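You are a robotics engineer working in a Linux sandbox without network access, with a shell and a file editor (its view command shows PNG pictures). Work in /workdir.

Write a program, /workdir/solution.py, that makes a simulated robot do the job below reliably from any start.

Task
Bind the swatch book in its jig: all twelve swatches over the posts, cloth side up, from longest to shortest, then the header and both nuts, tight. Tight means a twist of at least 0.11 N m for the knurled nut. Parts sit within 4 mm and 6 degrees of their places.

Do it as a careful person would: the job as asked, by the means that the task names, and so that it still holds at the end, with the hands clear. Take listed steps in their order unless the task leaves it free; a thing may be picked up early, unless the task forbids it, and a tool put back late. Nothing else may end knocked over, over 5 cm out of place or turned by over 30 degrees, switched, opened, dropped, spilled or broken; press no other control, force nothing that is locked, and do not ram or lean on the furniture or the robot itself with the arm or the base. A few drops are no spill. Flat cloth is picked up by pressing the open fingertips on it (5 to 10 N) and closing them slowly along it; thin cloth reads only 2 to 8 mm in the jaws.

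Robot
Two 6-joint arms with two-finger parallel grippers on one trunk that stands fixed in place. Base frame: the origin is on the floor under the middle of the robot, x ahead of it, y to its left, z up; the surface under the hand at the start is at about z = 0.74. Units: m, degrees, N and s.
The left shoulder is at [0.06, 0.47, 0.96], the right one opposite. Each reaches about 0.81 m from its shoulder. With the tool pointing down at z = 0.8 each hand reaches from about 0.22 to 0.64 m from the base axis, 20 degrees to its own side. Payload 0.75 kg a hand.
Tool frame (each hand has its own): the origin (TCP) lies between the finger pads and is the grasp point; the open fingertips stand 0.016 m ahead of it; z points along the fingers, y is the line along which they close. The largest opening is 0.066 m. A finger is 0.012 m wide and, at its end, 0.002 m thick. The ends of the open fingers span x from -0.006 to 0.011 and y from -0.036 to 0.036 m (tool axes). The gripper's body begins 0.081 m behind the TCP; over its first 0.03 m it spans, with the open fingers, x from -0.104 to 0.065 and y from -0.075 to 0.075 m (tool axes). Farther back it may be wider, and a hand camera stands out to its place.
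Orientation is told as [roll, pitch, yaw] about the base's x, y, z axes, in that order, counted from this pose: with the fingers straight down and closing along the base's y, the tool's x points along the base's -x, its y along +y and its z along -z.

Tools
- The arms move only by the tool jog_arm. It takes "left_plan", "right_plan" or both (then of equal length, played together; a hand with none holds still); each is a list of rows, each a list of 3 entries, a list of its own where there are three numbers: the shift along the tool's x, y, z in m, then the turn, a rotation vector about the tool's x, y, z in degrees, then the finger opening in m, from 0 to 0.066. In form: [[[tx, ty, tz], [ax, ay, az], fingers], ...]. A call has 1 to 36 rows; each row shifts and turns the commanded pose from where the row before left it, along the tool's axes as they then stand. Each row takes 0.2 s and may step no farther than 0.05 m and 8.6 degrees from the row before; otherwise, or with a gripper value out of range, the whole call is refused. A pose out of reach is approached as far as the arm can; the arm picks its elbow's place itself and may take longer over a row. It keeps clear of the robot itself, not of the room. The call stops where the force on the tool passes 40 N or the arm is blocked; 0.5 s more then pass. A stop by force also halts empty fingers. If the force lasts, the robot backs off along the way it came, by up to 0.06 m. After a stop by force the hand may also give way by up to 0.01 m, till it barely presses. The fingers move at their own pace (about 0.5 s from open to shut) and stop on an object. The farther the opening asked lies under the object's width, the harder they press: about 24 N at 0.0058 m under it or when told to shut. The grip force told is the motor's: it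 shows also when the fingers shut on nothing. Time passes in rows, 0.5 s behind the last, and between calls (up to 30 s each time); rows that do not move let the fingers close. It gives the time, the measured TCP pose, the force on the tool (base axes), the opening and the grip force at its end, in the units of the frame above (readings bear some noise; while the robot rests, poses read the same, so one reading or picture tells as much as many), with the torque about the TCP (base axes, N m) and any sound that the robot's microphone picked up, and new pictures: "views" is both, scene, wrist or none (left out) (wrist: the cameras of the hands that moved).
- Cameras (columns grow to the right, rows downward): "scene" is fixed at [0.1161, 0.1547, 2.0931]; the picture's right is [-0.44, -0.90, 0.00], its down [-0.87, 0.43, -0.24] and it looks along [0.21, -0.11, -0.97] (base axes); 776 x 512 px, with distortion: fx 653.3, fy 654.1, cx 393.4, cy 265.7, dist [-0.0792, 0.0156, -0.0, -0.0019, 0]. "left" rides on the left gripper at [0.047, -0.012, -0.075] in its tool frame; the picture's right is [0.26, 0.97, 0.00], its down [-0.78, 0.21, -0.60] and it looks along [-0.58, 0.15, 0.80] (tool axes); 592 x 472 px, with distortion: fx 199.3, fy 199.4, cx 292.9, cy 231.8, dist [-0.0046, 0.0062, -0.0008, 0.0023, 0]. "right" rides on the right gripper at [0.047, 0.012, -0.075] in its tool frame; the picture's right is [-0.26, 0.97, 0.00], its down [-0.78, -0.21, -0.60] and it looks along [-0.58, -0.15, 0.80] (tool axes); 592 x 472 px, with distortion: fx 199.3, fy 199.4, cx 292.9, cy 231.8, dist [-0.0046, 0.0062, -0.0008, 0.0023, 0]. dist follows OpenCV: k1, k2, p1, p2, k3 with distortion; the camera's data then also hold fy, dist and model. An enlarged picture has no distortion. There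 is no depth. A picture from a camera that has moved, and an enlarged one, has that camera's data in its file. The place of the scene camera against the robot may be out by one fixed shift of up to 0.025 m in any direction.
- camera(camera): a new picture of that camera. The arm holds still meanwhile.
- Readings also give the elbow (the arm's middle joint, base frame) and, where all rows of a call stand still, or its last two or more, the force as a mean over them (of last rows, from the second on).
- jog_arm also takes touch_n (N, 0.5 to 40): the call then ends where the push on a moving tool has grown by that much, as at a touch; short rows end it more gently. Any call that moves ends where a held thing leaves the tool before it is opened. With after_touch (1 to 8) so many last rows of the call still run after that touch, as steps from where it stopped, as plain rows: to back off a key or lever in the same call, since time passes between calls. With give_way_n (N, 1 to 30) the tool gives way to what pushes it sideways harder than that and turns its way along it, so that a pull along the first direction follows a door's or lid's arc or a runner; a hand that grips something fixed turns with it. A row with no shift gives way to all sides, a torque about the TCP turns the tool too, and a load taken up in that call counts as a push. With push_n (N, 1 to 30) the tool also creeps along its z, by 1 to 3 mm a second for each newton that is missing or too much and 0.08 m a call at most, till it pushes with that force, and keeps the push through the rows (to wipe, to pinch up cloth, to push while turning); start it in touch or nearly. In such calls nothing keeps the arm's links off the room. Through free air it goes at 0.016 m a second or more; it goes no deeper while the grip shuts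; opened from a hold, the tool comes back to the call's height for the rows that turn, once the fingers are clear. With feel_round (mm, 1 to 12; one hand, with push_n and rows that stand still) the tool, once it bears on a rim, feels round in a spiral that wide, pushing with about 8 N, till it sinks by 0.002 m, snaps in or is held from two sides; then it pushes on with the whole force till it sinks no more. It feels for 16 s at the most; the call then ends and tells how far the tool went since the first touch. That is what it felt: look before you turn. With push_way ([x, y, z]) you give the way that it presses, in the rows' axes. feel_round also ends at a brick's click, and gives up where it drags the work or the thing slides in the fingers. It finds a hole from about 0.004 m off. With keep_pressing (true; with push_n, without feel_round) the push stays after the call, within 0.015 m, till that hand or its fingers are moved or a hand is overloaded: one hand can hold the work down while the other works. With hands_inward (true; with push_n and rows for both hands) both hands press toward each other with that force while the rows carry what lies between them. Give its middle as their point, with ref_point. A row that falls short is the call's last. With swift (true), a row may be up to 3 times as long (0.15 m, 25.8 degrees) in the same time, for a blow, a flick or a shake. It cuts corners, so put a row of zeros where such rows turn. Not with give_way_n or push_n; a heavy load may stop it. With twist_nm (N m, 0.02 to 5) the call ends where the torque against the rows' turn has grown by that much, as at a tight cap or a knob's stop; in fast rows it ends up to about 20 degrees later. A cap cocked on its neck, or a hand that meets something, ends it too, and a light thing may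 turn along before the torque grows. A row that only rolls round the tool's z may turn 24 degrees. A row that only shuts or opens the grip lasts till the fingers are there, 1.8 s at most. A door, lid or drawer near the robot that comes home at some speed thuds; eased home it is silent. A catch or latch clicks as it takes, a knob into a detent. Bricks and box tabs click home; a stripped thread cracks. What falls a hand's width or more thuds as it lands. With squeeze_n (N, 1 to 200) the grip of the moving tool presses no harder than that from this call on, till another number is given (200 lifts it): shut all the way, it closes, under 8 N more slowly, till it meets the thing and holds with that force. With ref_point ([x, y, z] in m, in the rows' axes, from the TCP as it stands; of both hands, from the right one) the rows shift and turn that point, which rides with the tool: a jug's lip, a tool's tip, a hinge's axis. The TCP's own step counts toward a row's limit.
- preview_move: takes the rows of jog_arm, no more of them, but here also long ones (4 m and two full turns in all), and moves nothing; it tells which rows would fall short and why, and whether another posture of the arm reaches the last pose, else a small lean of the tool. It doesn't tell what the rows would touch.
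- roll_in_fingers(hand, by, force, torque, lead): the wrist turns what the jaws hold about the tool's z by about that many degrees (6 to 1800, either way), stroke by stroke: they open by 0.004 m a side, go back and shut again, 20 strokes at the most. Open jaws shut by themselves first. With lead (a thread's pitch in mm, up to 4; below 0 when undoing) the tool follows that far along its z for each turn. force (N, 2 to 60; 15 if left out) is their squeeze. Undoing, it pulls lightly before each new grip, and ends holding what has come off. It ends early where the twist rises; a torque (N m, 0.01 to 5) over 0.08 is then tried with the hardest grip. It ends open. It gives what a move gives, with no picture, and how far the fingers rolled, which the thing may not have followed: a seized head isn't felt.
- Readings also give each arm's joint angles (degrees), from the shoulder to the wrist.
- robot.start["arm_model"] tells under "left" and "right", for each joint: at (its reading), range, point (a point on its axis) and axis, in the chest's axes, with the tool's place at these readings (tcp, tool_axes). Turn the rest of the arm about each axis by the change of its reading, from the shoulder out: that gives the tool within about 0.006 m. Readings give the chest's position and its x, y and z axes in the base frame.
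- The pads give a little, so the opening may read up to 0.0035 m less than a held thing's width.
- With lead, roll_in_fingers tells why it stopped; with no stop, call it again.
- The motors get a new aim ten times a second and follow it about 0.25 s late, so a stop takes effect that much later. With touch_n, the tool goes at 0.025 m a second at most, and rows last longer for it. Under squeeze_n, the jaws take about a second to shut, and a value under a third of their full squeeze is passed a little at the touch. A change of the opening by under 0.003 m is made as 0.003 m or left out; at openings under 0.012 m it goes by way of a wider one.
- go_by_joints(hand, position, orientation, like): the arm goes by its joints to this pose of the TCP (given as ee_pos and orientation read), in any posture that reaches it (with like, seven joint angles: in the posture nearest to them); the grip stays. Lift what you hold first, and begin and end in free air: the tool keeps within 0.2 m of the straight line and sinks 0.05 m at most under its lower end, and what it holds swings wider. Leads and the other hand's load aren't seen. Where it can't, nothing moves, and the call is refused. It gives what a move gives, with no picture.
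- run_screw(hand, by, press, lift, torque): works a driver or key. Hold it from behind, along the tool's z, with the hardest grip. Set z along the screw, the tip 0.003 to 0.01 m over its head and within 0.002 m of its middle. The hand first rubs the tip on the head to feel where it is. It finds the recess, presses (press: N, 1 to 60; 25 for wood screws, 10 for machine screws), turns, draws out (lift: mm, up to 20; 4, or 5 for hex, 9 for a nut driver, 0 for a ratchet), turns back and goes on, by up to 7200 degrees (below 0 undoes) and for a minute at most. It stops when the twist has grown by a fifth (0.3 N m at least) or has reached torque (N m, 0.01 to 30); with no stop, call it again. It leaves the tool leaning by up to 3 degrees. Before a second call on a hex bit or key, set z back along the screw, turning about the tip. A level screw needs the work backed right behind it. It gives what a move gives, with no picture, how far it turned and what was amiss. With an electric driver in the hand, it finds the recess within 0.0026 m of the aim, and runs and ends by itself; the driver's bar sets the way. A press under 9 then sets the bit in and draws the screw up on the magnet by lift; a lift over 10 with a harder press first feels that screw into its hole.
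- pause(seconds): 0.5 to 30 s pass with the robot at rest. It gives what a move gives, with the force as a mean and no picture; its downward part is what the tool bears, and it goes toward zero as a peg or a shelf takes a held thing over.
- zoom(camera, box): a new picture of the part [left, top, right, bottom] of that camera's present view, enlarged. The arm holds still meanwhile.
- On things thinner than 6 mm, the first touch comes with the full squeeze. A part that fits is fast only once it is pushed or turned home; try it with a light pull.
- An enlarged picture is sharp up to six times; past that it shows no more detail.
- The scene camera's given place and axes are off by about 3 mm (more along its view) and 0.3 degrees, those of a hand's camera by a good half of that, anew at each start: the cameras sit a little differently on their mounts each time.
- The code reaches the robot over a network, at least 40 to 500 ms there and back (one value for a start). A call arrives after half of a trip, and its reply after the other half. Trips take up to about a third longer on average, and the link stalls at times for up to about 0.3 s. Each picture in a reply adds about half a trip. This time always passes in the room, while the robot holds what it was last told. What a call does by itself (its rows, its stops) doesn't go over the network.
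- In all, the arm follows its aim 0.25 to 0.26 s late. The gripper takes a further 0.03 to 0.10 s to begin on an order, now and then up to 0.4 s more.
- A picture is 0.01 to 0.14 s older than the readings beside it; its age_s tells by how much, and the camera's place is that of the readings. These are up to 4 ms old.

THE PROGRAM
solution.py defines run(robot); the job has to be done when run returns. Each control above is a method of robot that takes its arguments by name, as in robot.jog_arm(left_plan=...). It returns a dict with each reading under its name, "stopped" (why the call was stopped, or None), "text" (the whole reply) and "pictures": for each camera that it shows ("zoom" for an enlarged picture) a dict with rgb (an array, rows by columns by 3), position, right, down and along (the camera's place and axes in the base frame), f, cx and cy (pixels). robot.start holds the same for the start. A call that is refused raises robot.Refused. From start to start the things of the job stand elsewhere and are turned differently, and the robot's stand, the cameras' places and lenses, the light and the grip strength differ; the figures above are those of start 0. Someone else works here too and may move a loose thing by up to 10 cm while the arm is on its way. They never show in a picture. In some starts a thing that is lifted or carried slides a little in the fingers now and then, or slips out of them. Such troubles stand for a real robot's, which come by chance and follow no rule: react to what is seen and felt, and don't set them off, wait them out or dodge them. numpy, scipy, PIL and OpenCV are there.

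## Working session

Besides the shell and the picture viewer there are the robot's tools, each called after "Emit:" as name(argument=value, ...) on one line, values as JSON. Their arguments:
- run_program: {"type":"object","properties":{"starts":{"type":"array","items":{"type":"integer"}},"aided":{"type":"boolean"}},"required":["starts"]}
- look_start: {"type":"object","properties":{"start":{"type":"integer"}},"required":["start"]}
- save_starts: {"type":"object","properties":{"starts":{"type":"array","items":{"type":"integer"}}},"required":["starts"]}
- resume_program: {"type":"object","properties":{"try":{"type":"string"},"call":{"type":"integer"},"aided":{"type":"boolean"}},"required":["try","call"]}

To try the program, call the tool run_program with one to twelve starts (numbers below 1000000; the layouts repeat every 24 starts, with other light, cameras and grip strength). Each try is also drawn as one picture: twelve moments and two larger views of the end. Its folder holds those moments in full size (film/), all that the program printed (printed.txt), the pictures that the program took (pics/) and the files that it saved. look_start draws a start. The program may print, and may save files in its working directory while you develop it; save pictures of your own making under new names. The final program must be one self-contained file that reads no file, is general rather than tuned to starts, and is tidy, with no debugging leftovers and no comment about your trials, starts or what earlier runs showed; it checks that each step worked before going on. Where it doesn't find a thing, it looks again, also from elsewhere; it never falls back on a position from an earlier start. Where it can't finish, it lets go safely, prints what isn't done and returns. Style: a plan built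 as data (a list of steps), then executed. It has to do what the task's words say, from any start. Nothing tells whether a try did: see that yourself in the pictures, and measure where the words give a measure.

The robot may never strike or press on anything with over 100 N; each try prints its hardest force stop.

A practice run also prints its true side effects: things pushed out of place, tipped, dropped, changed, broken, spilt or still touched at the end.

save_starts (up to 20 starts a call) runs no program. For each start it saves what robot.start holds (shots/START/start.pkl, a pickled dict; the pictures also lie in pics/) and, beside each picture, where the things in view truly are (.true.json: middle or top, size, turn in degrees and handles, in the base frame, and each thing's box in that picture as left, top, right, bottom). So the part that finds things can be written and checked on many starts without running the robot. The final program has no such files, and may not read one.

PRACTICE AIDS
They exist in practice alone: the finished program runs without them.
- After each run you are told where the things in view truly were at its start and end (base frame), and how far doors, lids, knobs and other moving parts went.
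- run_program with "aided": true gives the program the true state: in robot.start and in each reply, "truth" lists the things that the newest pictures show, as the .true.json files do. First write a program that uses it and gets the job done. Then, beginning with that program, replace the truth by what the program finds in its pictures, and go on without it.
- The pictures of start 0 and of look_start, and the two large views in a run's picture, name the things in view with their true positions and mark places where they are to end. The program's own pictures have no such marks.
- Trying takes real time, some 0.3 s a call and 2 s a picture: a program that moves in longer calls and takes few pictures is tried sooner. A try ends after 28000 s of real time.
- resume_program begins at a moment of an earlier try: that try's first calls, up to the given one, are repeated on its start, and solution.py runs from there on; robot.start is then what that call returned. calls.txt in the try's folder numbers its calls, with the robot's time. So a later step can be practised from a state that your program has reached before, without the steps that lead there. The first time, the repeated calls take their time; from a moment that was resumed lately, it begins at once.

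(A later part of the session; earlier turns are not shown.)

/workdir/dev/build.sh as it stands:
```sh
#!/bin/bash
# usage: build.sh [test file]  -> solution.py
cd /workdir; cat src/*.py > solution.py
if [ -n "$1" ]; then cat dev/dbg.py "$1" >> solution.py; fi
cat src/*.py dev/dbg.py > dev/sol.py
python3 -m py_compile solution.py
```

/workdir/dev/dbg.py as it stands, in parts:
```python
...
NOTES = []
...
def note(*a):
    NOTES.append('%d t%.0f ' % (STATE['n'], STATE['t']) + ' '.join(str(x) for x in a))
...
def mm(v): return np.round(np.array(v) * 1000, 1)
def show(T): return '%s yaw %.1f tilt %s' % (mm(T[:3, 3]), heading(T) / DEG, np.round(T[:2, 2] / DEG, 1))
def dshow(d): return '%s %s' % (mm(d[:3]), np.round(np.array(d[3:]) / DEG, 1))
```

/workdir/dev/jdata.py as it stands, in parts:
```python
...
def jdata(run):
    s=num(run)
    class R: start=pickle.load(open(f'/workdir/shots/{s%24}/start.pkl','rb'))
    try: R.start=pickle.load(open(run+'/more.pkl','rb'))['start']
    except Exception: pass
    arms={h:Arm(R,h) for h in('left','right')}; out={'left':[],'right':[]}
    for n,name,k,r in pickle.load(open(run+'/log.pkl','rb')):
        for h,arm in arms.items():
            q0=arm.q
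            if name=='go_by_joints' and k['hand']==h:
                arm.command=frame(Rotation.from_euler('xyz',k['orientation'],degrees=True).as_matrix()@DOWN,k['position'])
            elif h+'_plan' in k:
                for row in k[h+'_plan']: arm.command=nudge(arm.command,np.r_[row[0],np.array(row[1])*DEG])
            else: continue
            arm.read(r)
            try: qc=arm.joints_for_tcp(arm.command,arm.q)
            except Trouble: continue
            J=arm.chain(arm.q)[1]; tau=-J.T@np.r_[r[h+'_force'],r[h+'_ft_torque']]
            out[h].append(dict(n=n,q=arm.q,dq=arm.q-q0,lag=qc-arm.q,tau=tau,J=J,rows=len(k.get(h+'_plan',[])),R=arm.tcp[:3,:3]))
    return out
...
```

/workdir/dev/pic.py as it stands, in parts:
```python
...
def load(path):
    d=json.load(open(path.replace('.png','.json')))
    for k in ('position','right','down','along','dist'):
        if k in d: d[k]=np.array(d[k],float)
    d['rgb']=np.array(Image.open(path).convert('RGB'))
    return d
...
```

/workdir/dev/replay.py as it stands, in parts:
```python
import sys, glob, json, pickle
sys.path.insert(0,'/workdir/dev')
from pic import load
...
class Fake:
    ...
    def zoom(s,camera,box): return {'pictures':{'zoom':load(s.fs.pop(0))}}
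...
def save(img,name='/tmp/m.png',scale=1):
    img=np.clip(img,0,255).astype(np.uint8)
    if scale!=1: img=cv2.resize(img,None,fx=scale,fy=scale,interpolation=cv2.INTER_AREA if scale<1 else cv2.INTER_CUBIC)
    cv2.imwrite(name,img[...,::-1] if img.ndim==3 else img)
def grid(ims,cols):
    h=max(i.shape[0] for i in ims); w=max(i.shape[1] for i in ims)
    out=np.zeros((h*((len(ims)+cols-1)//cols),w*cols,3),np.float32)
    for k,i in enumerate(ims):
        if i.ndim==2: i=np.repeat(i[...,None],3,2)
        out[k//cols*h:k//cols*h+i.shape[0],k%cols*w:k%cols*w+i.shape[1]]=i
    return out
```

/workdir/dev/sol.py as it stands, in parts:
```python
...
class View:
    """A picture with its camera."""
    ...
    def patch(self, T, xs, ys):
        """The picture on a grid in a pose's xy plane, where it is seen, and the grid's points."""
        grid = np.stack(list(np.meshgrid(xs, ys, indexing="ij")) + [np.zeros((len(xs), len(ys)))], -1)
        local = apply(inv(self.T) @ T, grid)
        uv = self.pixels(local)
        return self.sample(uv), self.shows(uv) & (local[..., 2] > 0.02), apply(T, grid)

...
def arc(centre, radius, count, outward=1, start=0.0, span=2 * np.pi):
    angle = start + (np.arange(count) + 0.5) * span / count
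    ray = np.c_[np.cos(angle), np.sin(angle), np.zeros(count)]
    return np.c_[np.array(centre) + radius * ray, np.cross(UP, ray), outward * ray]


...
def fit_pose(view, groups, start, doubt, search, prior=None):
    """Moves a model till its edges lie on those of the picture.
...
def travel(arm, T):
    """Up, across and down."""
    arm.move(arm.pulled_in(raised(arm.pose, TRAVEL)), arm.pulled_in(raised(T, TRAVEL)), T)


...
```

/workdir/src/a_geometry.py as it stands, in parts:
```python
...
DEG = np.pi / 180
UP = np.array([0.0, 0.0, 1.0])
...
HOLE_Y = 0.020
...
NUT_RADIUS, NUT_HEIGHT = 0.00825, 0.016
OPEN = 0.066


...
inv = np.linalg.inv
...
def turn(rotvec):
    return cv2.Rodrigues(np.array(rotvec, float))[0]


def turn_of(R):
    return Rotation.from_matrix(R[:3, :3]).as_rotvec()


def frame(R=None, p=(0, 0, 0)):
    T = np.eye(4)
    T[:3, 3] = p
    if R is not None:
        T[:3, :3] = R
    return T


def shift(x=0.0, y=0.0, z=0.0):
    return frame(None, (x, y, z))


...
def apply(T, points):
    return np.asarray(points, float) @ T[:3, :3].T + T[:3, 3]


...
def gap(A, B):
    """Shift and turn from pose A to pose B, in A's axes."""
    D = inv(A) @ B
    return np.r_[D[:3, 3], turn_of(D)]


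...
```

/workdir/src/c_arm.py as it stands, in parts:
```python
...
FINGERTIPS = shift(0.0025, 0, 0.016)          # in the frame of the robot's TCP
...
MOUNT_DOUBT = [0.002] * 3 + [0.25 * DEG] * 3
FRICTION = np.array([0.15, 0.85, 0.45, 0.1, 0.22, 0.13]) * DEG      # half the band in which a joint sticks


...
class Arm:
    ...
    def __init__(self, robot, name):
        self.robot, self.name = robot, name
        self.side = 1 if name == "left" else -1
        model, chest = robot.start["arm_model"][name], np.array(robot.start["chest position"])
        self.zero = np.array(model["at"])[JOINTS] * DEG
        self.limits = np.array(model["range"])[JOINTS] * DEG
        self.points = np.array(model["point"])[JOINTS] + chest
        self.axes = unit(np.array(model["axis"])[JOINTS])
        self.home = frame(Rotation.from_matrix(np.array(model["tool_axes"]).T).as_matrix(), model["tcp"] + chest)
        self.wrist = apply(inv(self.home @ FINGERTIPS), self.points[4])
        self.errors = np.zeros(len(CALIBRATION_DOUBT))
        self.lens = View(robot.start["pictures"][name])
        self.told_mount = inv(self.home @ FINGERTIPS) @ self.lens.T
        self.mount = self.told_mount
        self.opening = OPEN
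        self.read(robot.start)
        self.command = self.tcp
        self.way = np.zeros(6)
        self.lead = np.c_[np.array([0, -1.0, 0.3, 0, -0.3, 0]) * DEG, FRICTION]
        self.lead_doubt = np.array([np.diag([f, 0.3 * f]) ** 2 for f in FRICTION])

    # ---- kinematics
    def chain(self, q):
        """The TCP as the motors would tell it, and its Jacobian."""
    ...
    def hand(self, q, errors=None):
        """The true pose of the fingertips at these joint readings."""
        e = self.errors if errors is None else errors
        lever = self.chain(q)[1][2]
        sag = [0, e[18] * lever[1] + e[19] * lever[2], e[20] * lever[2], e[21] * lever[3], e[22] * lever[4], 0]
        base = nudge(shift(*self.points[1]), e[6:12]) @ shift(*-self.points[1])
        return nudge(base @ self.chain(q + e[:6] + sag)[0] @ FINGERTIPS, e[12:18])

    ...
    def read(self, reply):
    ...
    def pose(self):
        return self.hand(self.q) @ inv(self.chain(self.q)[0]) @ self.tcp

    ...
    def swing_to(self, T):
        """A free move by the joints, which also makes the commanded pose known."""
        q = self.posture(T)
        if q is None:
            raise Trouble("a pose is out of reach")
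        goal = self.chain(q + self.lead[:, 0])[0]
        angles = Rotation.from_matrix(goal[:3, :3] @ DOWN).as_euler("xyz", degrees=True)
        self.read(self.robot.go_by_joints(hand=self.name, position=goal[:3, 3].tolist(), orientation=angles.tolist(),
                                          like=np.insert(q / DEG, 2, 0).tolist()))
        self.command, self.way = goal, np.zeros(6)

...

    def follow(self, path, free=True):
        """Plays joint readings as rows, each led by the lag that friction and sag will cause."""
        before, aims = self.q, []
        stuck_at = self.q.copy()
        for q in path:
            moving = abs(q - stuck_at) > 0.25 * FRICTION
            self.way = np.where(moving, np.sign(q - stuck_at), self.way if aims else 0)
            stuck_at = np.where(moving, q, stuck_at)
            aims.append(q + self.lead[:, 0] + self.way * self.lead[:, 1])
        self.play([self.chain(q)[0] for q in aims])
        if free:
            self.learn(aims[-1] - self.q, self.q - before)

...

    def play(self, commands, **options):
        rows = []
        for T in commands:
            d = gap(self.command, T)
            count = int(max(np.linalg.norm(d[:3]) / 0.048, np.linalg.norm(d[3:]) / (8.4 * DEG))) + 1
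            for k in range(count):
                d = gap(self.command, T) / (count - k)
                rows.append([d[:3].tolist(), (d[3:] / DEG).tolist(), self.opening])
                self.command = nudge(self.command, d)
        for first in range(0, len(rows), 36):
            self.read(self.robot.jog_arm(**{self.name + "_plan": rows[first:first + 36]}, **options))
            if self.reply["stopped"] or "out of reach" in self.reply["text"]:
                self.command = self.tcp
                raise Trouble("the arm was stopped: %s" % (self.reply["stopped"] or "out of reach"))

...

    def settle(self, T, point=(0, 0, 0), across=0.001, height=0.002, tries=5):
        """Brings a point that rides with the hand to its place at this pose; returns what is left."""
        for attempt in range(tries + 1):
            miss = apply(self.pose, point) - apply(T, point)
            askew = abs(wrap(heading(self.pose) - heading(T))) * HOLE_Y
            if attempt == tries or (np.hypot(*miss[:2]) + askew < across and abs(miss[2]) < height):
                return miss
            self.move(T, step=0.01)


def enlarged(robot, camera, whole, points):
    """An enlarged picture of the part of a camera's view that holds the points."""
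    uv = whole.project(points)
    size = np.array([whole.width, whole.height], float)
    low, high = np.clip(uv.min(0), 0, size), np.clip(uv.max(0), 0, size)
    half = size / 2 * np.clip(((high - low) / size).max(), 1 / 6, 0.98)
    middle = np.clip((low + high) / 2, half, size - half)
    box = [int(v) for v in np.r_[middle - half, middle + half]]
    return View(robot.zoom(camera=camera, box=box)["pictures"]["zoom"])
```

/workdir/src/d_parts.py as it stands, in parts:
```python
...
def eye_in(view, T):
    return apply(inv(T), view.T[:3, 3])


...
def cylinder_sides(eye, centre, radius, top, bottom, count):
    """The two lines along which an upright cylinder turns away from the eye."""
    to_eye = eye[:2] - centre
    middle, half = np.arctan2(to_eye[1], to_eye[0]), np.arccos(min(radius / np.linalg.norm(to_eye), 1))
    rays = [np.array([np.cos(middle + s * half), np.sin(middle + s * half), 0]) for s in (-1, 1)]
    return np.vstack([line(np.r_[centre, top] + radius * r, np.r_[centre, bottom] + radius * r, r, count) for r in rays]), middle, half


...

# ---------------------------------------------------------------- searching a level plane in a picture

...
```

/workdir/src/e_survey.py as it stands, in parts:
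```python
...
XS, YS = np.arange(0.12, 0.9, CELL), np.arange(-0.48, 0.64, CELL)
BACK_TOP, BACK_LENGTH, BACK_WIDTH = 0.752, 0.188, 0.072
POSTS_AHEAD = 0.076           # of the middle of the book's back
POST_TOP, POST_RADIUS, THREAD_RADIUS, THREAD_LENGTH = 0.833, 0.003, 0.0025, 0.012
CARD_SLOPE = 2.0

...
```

View /tmp/m.png

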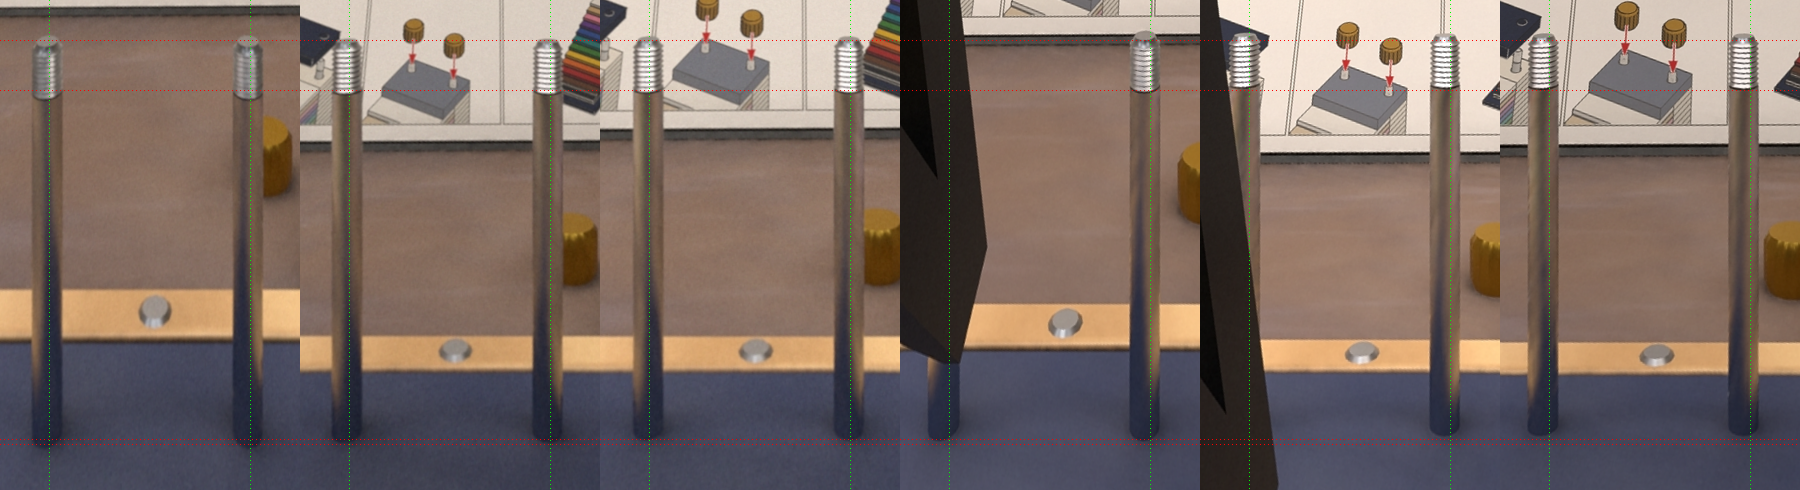

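```bash
cd /workdir; python3 - <<'E'
p='src/c_arm.py'; s=open(p).read()
s=s.replace('''FRICTION = np.array([0.15, 0.85, 0.45, 0.1, 0.22, 0.13]) * DEG      # half the band in which a joint sticks
''','''# A joint sticks till its command is this far ahead, going the negative or the positive way.
LEAD = np.array([[-0.12, -0.3, -0.9, -0.25, -0.35, -0.2], [0.12, -0.3, 0.0, 0.2, 0.25, 0.1]]) * DEG
LEAD_DOUBT = np.array([0.08, 0.35, 0.25, 0.12, 0.15, 0.1]) * DEG
LIFT_LEAD = 3.6 * DEG                         # more for the shoulder going up, for each metre of lever
JITTER = np.array([0.0008] * 3 + [0.12 * DEG] * 3)                   # with which a command is carried out
''')
s=s.replace('''        self.lead = np.c_[np.array([0, -1.0, 0.3, 0, -0.3, 0]) * DEG, FRICTION]
        self.lead_doubt = np.array([np.diag([f, 0.3 * f]) ** 2 for f in FRICTION])
''','''        self.lead, self.lead_doubt = LEAD.ravel().copy(), np.diag(np.tile(LEAD_DOUBT, 2) ** 2)
''')
s=s.replace("goal = self.chain(q + self.lead[:, 0])[0]","goal = self.chain(q + self.lead_at(q, np.zeros(6))[0])[0]")
i=s.index("    def follow("); j=s.index("    def play(")
s=s[:i]+'''    def lead_at(self, q, way):
        """How far the command has to be ahead of the joints, and how that rests on what was learnt."""
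        share = np.c_[np.diag(1 - way), np.diag(1 + way)] / 2
        lead = share @ self.lead
        lead[1] += share[1, 1] * LIFT_LEAD * self.chain(q)[1][2, 1]
        return lead, share

    def follow(self, path, free=True):
        """Plays joint readings as rows, each led by the lag that friction and sag will cause."""
        stuck_at, before, way, aims = self.q, self.q, np.zeros(6), []
        for q in path:
            moving = abs(q - stuck_at) > 0.04 * DEG
            way, stuck_at = np.where(moving, np.sign(q - stuck_at), way), np.where(moving, q, stuck_at)
            aims.append(q + self.lead_at(q, way)[0])
        self.play([self.chain(q)[0] for q in aims])
        self.way = np.where(way == 0, self.way, way)
        if free:
            self.learn(aims[-1] - self.q, way, self.q - before, len(path) > 1)

    def learn(self, lag, way, travel, surely_moved):
        """Updates the leads from the joints that slid, or that should have and did not."""
        drift = np.tile(LEAD_DOUBT, 2) * (0.12 + 0.6 * abs(travel[1:5]).max())
        self.lead_doubt += np.diag(drift ** 2)
        expected, share = self.lead_at(self.q, way)
        surprise = lag - expected
        telling = (way != 0) & (surely_moved | (way * travel > 0.05 * DEG) | (way * surprise > 0))
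        spread = inv(self.chain(self.q)[1]) * JITTER
        noise = (spread @ spread.T + np.diag(LEAD_DOUBT / 4) ** 2)[np.ix_(telling, telling)]
        share = share[telling]
        gain = self.lead_doubt @ share.T @ inv(share @ self.lead_doubt @ share.T + noise)
        self.lead += gain @ surprise[telling]
        self.lead_doubt -= gain @ share @ self.lead_doubt

'''+s[j:]
i=s.index("    def settle("); j=s.index("def enlarged(")
s=s[:i]+'''    def creep(self, T, point=(0, 0, 0), free=True):
        """A short move that brings a point riding with the hand to where it is at this pose.

        The hand rather leans a little than turn back a stiff joint, which would land less exactly.
        """
        weigh = 1 / np.array([0.0002, 0.0002, 0.0005, 1.0 * DEG, 1.0 * DEG, 0.2 * DEG])
        ease = np.array([5, 1, 1, 5, 5, 5]) * DEG
        for _ in range(3):
            q = self.q
            for _ in range(2):
                here, (tcp, J) = self.hand(q) @ inv(self.hand(self.q)) @ self.pose, self.chain(q + self.errors[:6])
                J[:3] += np.cross(J[3:].T, apply(inv(here @ inv(FINGERTIPS)), apply(here, point)) @ tcp[:3, :3].T).T
                miss = np.r_[apply(T, point) - apply(here, point), turn_of(T @ inv(here))]
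                q = q + np.linalg.lstsq(np.r_[weigh[:, None] * J, np.diag(1 / ease)], np.r_[weigh * miss, (self.q - q) / ease], rcond=None)[0]
            slight = ((q - self.q) * self.way < 0) & (abs(q - self.q) < np.array([0, 0.2, 0.5, 0, 0, 0]) * DEG)
            ease = np.where(slight, 1e-6, ease)
        count = int(np.linalg.norm(apply(T, point) - apply(self.pose, point)) / 0.005) + 1
        self.follow([self.q + (q - self.q) * (k + 1) / count for k in range(count)], free)

    def miss(self, T, point=(0, 0, 0)):
        return apply(self.pose, point) - apply(T, point)

    def settle(self, T, point=(0, 0, 0), across=0.001, height=0.002, tries=5):
        """Creeps till the point is at its place; tells whether it got there."""
        for attempt in range(tries + 1):
            miss = self.miss(T, point)
            askew = abs(turn_of(self.pose @ inv(T))[2]) * HOLE_Y
            note("   settle", attempt, mm(miss), mm(askew))
            if np.hypot(*miss[:2]) + askew < across and abs(miss[2]) < height:
                return True
            if attempt < tries:
                self.creep(T, point)
        return False


'''+s[j:]
open(p,'w').write(s)

p='src/e_survey.py'; s=open(p).read()
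s=s.replace('''BACK_TOP, BACK_LENGTH, BACK_WIDTH = 0.752, 0.188, 0.072
POSTS_AHEAD = 0.076           # of the middle of the book's back
POST_TOP, POST_RADIUS, THREAD_RADIUS, THREAD_LENGTH = 0.833, 0.003, 0.0025, 0.012
''','')
open(p,'w').write(s)
p='src/a_geometry.py'; s=open(p).read()
s=s.replace('''OPEN = 0.066
''','''BACK_TOP, BACK_LENGTH, BACK_WIDTH = 0.755, 0.188, 0.072
POSTS_AHEAD = 0.076           # of the middle of the book's back
POST_TOP, POST_RADIUS, THREAD_LENGTH = 0.833, 0.003, 0.010
OPEN = 0.066
''')
open(p,'w').write(s)
p='src/d_parts.py'; s=open(p).read()
s=s.replace('''# ---------------------------------------------------------------- searching''','''def fit_posts(view, posts, sides=(-1, 1), reach=0.004):
    """The pose of the posts' tips near the given one, found by their threads."""
    grain, upright = 0.0002, posts @ frame(np.array([[0, 0, -1.0], [0, -1, 0], [-1, 0, 0]]))
    downs, rights = np.arange(-0.005 - reach, 0.016 + reach, grain), np.arange(-0.028 - reach, 0.028 + reach, grain)
    values, seen, _ = view.patch(upright, downs, rights)
    grey = cv2.blur(values.mean(2), (5, 1))
    ripple = abs(grey - cv2.GaussianBlur(grey, (1, 0), 0, sigmaY=0.0005 / grain))
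    threaded = np.minimum(ripple / (np.percentile(ripple[seen], 96) + 1e-3), 1) * seen if seen.any() else 0 * ripple
    edged = np.tanh(np.linalg.norm(cv2.blur(cv2.Sobel(values, -1, 1, 0), (1, 9)), axis=2) / 80) * seen
    margin, eye = round(reach / grain), eye_in(view, posts)
    z, y = np.meshgrid(downs[margin:-margin], rights[margin:-margin], indexing="ij")
    out = np.min([abs(y + side * HOLE_Y) for side in sides], axis=0) - POST_RADIUS
    z = z - 0.6 * POST_RADIUS * eye[2] / np.hypot(*eye[:2])
    thread = (out < -0.0003) & (z > 0.001) & (z < THREAD_LENGTH)
    around = (out < 0.002) & (z > -0.003) & ~thread & ((out > 0.0003) | (z < 0) | (z > THREAD_LENGTH))
    flanks = (abs(out) < 0.0003) & (z > 0.002)
    score = cv2.matchTemplate(np.float32(threaded), np.float32(thread / thread.sum() - around / around.sum()), cv2.TM_CCORR) \\
        + cv2.matchTemplate(np.float32(edged), np.float32(0.5 * flanks / flanks.sum()), cv2.TM_CCORR)
    down, right = (np.array(np.unravel_index(np.argmax(score), score.shape)) - margin) * grain

    def groups(pose):
        eye, threads, shafts, ends = eye_in(view, pose), [], [], []
        for side in sides:
            centre = np.array([0, side * HOLE_Y])
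            edges, middle, _ = cylinder_sides(eye, centre, POST_RADIUS - 0.0002, -0.002, -THREAD_LENGTH + 0.0005, 12)
            threads.append(edges)
            shafts.append(cylinder_sides(eye, centre, POST_RADIUS, -THREAD_LENGTH - 0.0005, -0.03, 20)[0])
            ends += [arc((*centre, -THREAD_LENGTH), POST_RADIUS, 6, start=middle - 0.8, span=1.6),
                     arc((*centre, 0), 0.0018, 6, start=middle + np.pi - 0.8, span=1.6)]
        return [(np.vstack(threads), any_colour, 0.00015), (np.vstack(shafts), any_colour, 0.00005), (np.vstack(ends), any_colour, 0.0003)]
    fit = fit_pose(view, groups, posts @ shift(0, -right, -down), [0.002, 0.003, 0.0012, 0.3 * DEG, 0.3 * DEG, 0.2 * DEG], 0.0007, posts)
    fit.match = score.max()
    return fit


# ---------------------------------------------------------------- searching''')
open(p,'w').write(s)
E
cat > /tmp/t5.py <<'E'
import sys; sys.path.insert(0,'/workdir/dev')
from replay import *
run='/workdir/runs/012_start6'; M=pickle.load(open(run+'/more.pkl','rb')); P=M['posts']; print(show(P))
fs=sorted(glob.glob(run+'/pics/*zoom.png'))[-6:]; ims=[]
for f,(n,T) in zip(fs,M['views']):
    v=View(load(f)); v.T=T
    for d in ((0,0,0),(.002,.002,-.002)):
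        fit=fit_posts(v,P@shift(*d)); print(dshow(gap(P,fit.T)),fit.seen,fit.support,'%.2f'%fit.match, mm(np.sqrt(np.diag(inv(fit.weight[:3,:3])))))
    V=fit.T@frame(np.array([[0,0,-1.],[0,-1,0],[-1,0,0]]))
    for y0 in(-.02,.02):
        im=v.patch(V,np.arange(-.004,.016,.00007),np.arange(y0-.005,y0+.005,.00007))[0]
        for z in (0,.01): im[int((z+.004)/.00007),::4]=(255,0,0)
        for y in (-.003,.003): im[::4,int((y+.005)/.00007)]=(0,255,0)
        ims.append(im)
save(grid(ims,12))
E
dev/build.sh; python3 /tmp/t5.py
```

```text
[524.7  68.8 833. ] yaw -0.1 tilt [-0. -0.]
[-0.6  0.6  0.5] [-0.1 -0.1 -0.1] [1. 1. 1.] [1.   0.99 1.  ] 0.61 [0.1 0.  0.1]
[-0.5  0.6 -1.9] [-0.  -0.1 -0.1] [1. 1. 1.] [0.96 0.99 0.5 ] 0.52 [0.1 0.  0.1]
[-0.5  0.5  0.2] [ 0.1  0.  -0. ] [1. 1. 1.] [1.   0.94 1.  ] 0.96 [0.1 0.  0.1]
[ 3.1  0.3 -0.7] [ 0.  -0.2 -0. ] [1. 1. 1.] [1.   0.65 1.  ] 0.87 [0.1 0.  0.1]
[-0.5  0.3  0.7] [ 0.  0. -0.] [1. 1. 1.] [0.98 0.94 1.  ] 0.96 [0.1 0.  0.1]
[-0.5  0.3  0.6] [ 0.  0. -0.] [1. 1. 1.] [0.98 0.94 1.  ] 0.85 [0.1 0.  0.1]
[ 0.1  1.1 -0.6] [ 0.1  0.  -0. ] [1. 1. 1.] [0.42 0.56 0.29] 0.41 [0.2 0.  0.2]
[ 2.4  1.2 -1.8] [ 0.1 -0.  -0. ] [1. 1. 1.] [0.42 0.55 0.29] 0.38 [0.3 0.  0.2]
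[-0.3  1.1  1.4] [0.1 0.  0. ] [1. 1. 1.] [0.94 0.74 1.  ] 1.06 [0.1 0.  0.1]
[-0.3  1.1  0.5] [0.1 0.  0. ] [1. 1. 1.] [0.9  0.72 0.92] 1.02 [0.1 0.  0.1]
[-0.3  1.4  1.2] [-0.  0. -0.] [1. 1. 1.] [0.79 0.85 1.  ] 1.07 [0.1 0.  0.1]
[-0.2  1.4  1.2] [-0.1  0.1 -0. ] [1. 1. 1.] [0.81 0.85 1.  ] 1.01 [0.1 0.  0.1]
```

View /tmp/m.png

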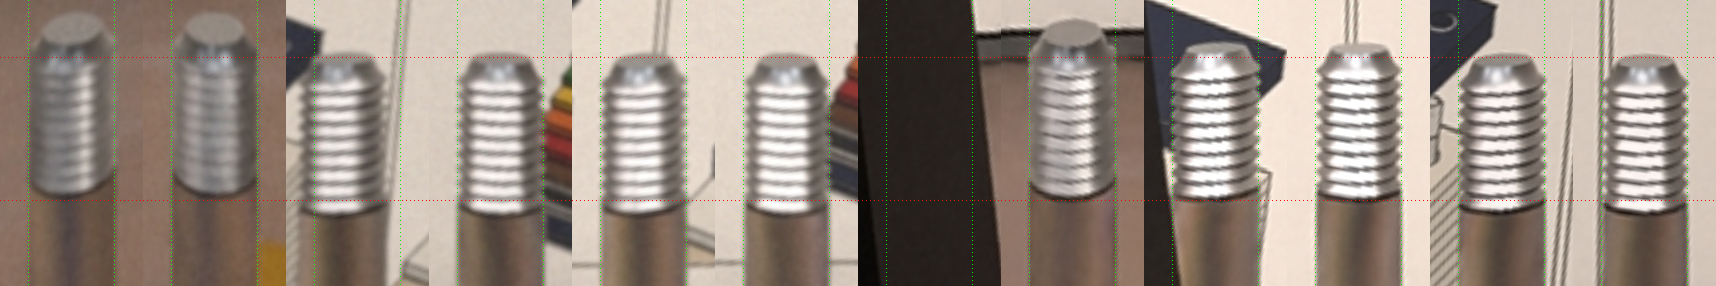

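```bash
cd /workdir; python3 - <<'E'
p='src/d_parts.py'; s=open(p).read()
i=s.index("def fit_posts"); j=s.index("# ---------------------------------------------------------------- searching")
s=s[:i]+'''def sight_post(view, tip, reach):
    """How far to the left and up a post appears from this tip, found by its thread; None if it does not show."""
    grain, eye = 0.0001, eye_in(view, tip)
    upright = tip @ frame(np.array([[0, 0, -1.0], [0, 1, 0], [-1, 0, 0]]) * (1, 1, -1))
    downs, lefts = np.arange(-0.002, 0.025, grain), np.arange(-0.006 - reach, 0.006 + reach, grain)
    values, seen, _ = view.patch(upright, downs, lefts)
    grey = values.mean(2)

    def along_post(img, top, bottom):
        rows = (downs > top) & (downs < bottom)
        return (img * seen)[rows].sum(0) / np.maximum(seen[rows].sum(0), 20)

    def beside(profile, offset):
        return [ndimage.shift(profile, side * offset / grain, order=1) for side in (-1, 1)]
    ripple = ndimage.uniform_filter1d(grey, 10, axis=1)
    ripple = abs(ndimage.gaussian_filter1d(ripple, 1.5, axis=0) - ndimage.uniform_filter1d(ripple, 10, axis=0))
    ripple = ndimage.uniform_filter1d(along_post(np.tanh(ripple / 4), 0.004, 0.01), 45)
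    edge = np.linalg.norm(ndimage.gaussian_filter(values, (8, 1.2, 0), order=(0, 1, 0)), axis=2)
    edge = along_post(np.tanh(edge / 6), 0.003, 0.025)
    radius = POST_RADIUS * np.hypot(*eye[:2]) / abs(eye[0]) - 0.00005
    score = np.sqrt(np.prod(beside(edge, radius), axis=0)) + ripple - np.mean(beside(ripple, 0.0052), axis=0)
    column = np.argmax(score * (abs(lefts) < reach))
    middle = abs(lefts - lefts[column]) < 0.0018
    level_of = ndimage.uniform_filter1d(grey[:, middle].mean(1), 20)
    fall = (np.roll(level_of, 10) - np.roll(level_of, -10)) * ndimage.minimum_filter1d(seen[:, middle].all(1), 30)
    expected = THREAD_LENGTH + POST_RADIUS * eye[2] / np.hypot(*eye[:2])
    row = np.argmax(fall * (abs(downs - expected) < reach))
    note("   post score %.2f fall %.0f" % (score[column], fall[row]))
    return None if score[column] < 0.45 or fall[row] < 6 else (lefts[column], expected - downs[row])


def fit_posts(view, posts, reach=0.004):
    """The pose of the posts' tips near the given one; None unless both show."""
    rows, sighted = list(np.diag(1 / np.array([0.002, 0.003, 0.001]))), [0, 0, 0]
    for y in (-HOLE_Y, HOLE_Y):
        tip = posts @ shift(y=y)
        found, eye = sight_post(view, tip, reach), eye_in(view, tip) + THREAD_LENGTH * UP
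        if found is None:
            return None
        rows += [np.array([-eye[1] / eye[0], 1, 0]) / 0.0001, np.array([-eye[2] / eye[0], 0, 1]) / 0.0003]
        sighted += [found[0] / 0.0001, found[1] / 0.0003]
    offset, strain = np.linalg.lstsq(np.array(rows), sighted, rcond=None)[:2]
    return posts @ shift(*offset) if strain[0] < 40 else None


'''+s[j:]
s=s.replace("frame(np.array([[0, 0, -1.0], [0, 1, 0], [-1, 0, 0]]) * (1, 1, -1))","frame(turn((0, 90 * DEG, 0)))")
open(p,'w').write(s)
s=open('/tmp/t5.py').read()
i=s.index("        fit=fit_posts"); j=s.index("    V=fit.T")
s=s[:i]+'''        F=fit_posts(v,P@shift(*d)); print(None if F is None else dshow(gap(P,F)),NOTES[-2:])
    if F is None: continue
'''+s[j:].replace('fit.T','F')
open('/tmp/t5.py','w').write(s)
E
dev/build.sh; python3 /tmp/t5.py
```

```text
[524.7  68.8 833. ] yaw -0.1 tilt [-0. -0.]
[-0.6  0.6  0.4] [0. 0. 0.] ['0 t0    post score 1.28 fall 47', '0 t0    post score 1.29 fall 53']
[-0.2  0.6  0.1] [0. 0. 0.] ['0 t0    post score 1.24 fall 48', '0 t0    post score 1.27 fall 54']
[-0.7  0.6  0.1] [0. 0. 0.] ['0 t0    post score 1.38 fall 106', '0 t0    post score 1.44 fall 90']
[-0.5  0.6  0.1] [0. 0. 0.] ['0 t0    post score 1.35 fall 109', '0 t0    post score 1.45 fall 92']
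[0.  0.4 0.4] [0. 0. 0.] ['0 t0    post score 1.35 fall 112', '0 t0    post score 1.48 fall 95']
[0.3 0.4 0.3] [0. 0. 0.] ['0 t0    post score 1.31 fall 113', '0 t0    post score 1.48 fall 97']
None ['0 t0    post score 1.61 fall 80', '0 t0    post score 0.17 fall 1']
None ['0 t0    post score 1.61 fall 81', '0 t0    post score 0.16 fall 1']
[0.1 1.1 1.1] [0. 0. 0.] ['0 t0    post score 1.79 fall 109', '0 t0    post score 1.48 fall 97']
[0.8 1.2 0.9] [0. 0. 0.] ['0 t0    post score 1.58 fall 111', '0 t0    post score 1.26 fall 98']
[-0.3  1.3  1.2] [0. 0. 0.] ['0 t0    post score 1.65 fall 104', '0 t0    post score 1.56 fall 99']
[0.2 1.4 1. ] [0. 0. 0.] ['0 t0    post score 1.45 fall 107', '0 t0    post score 1.43 fall 101']
```

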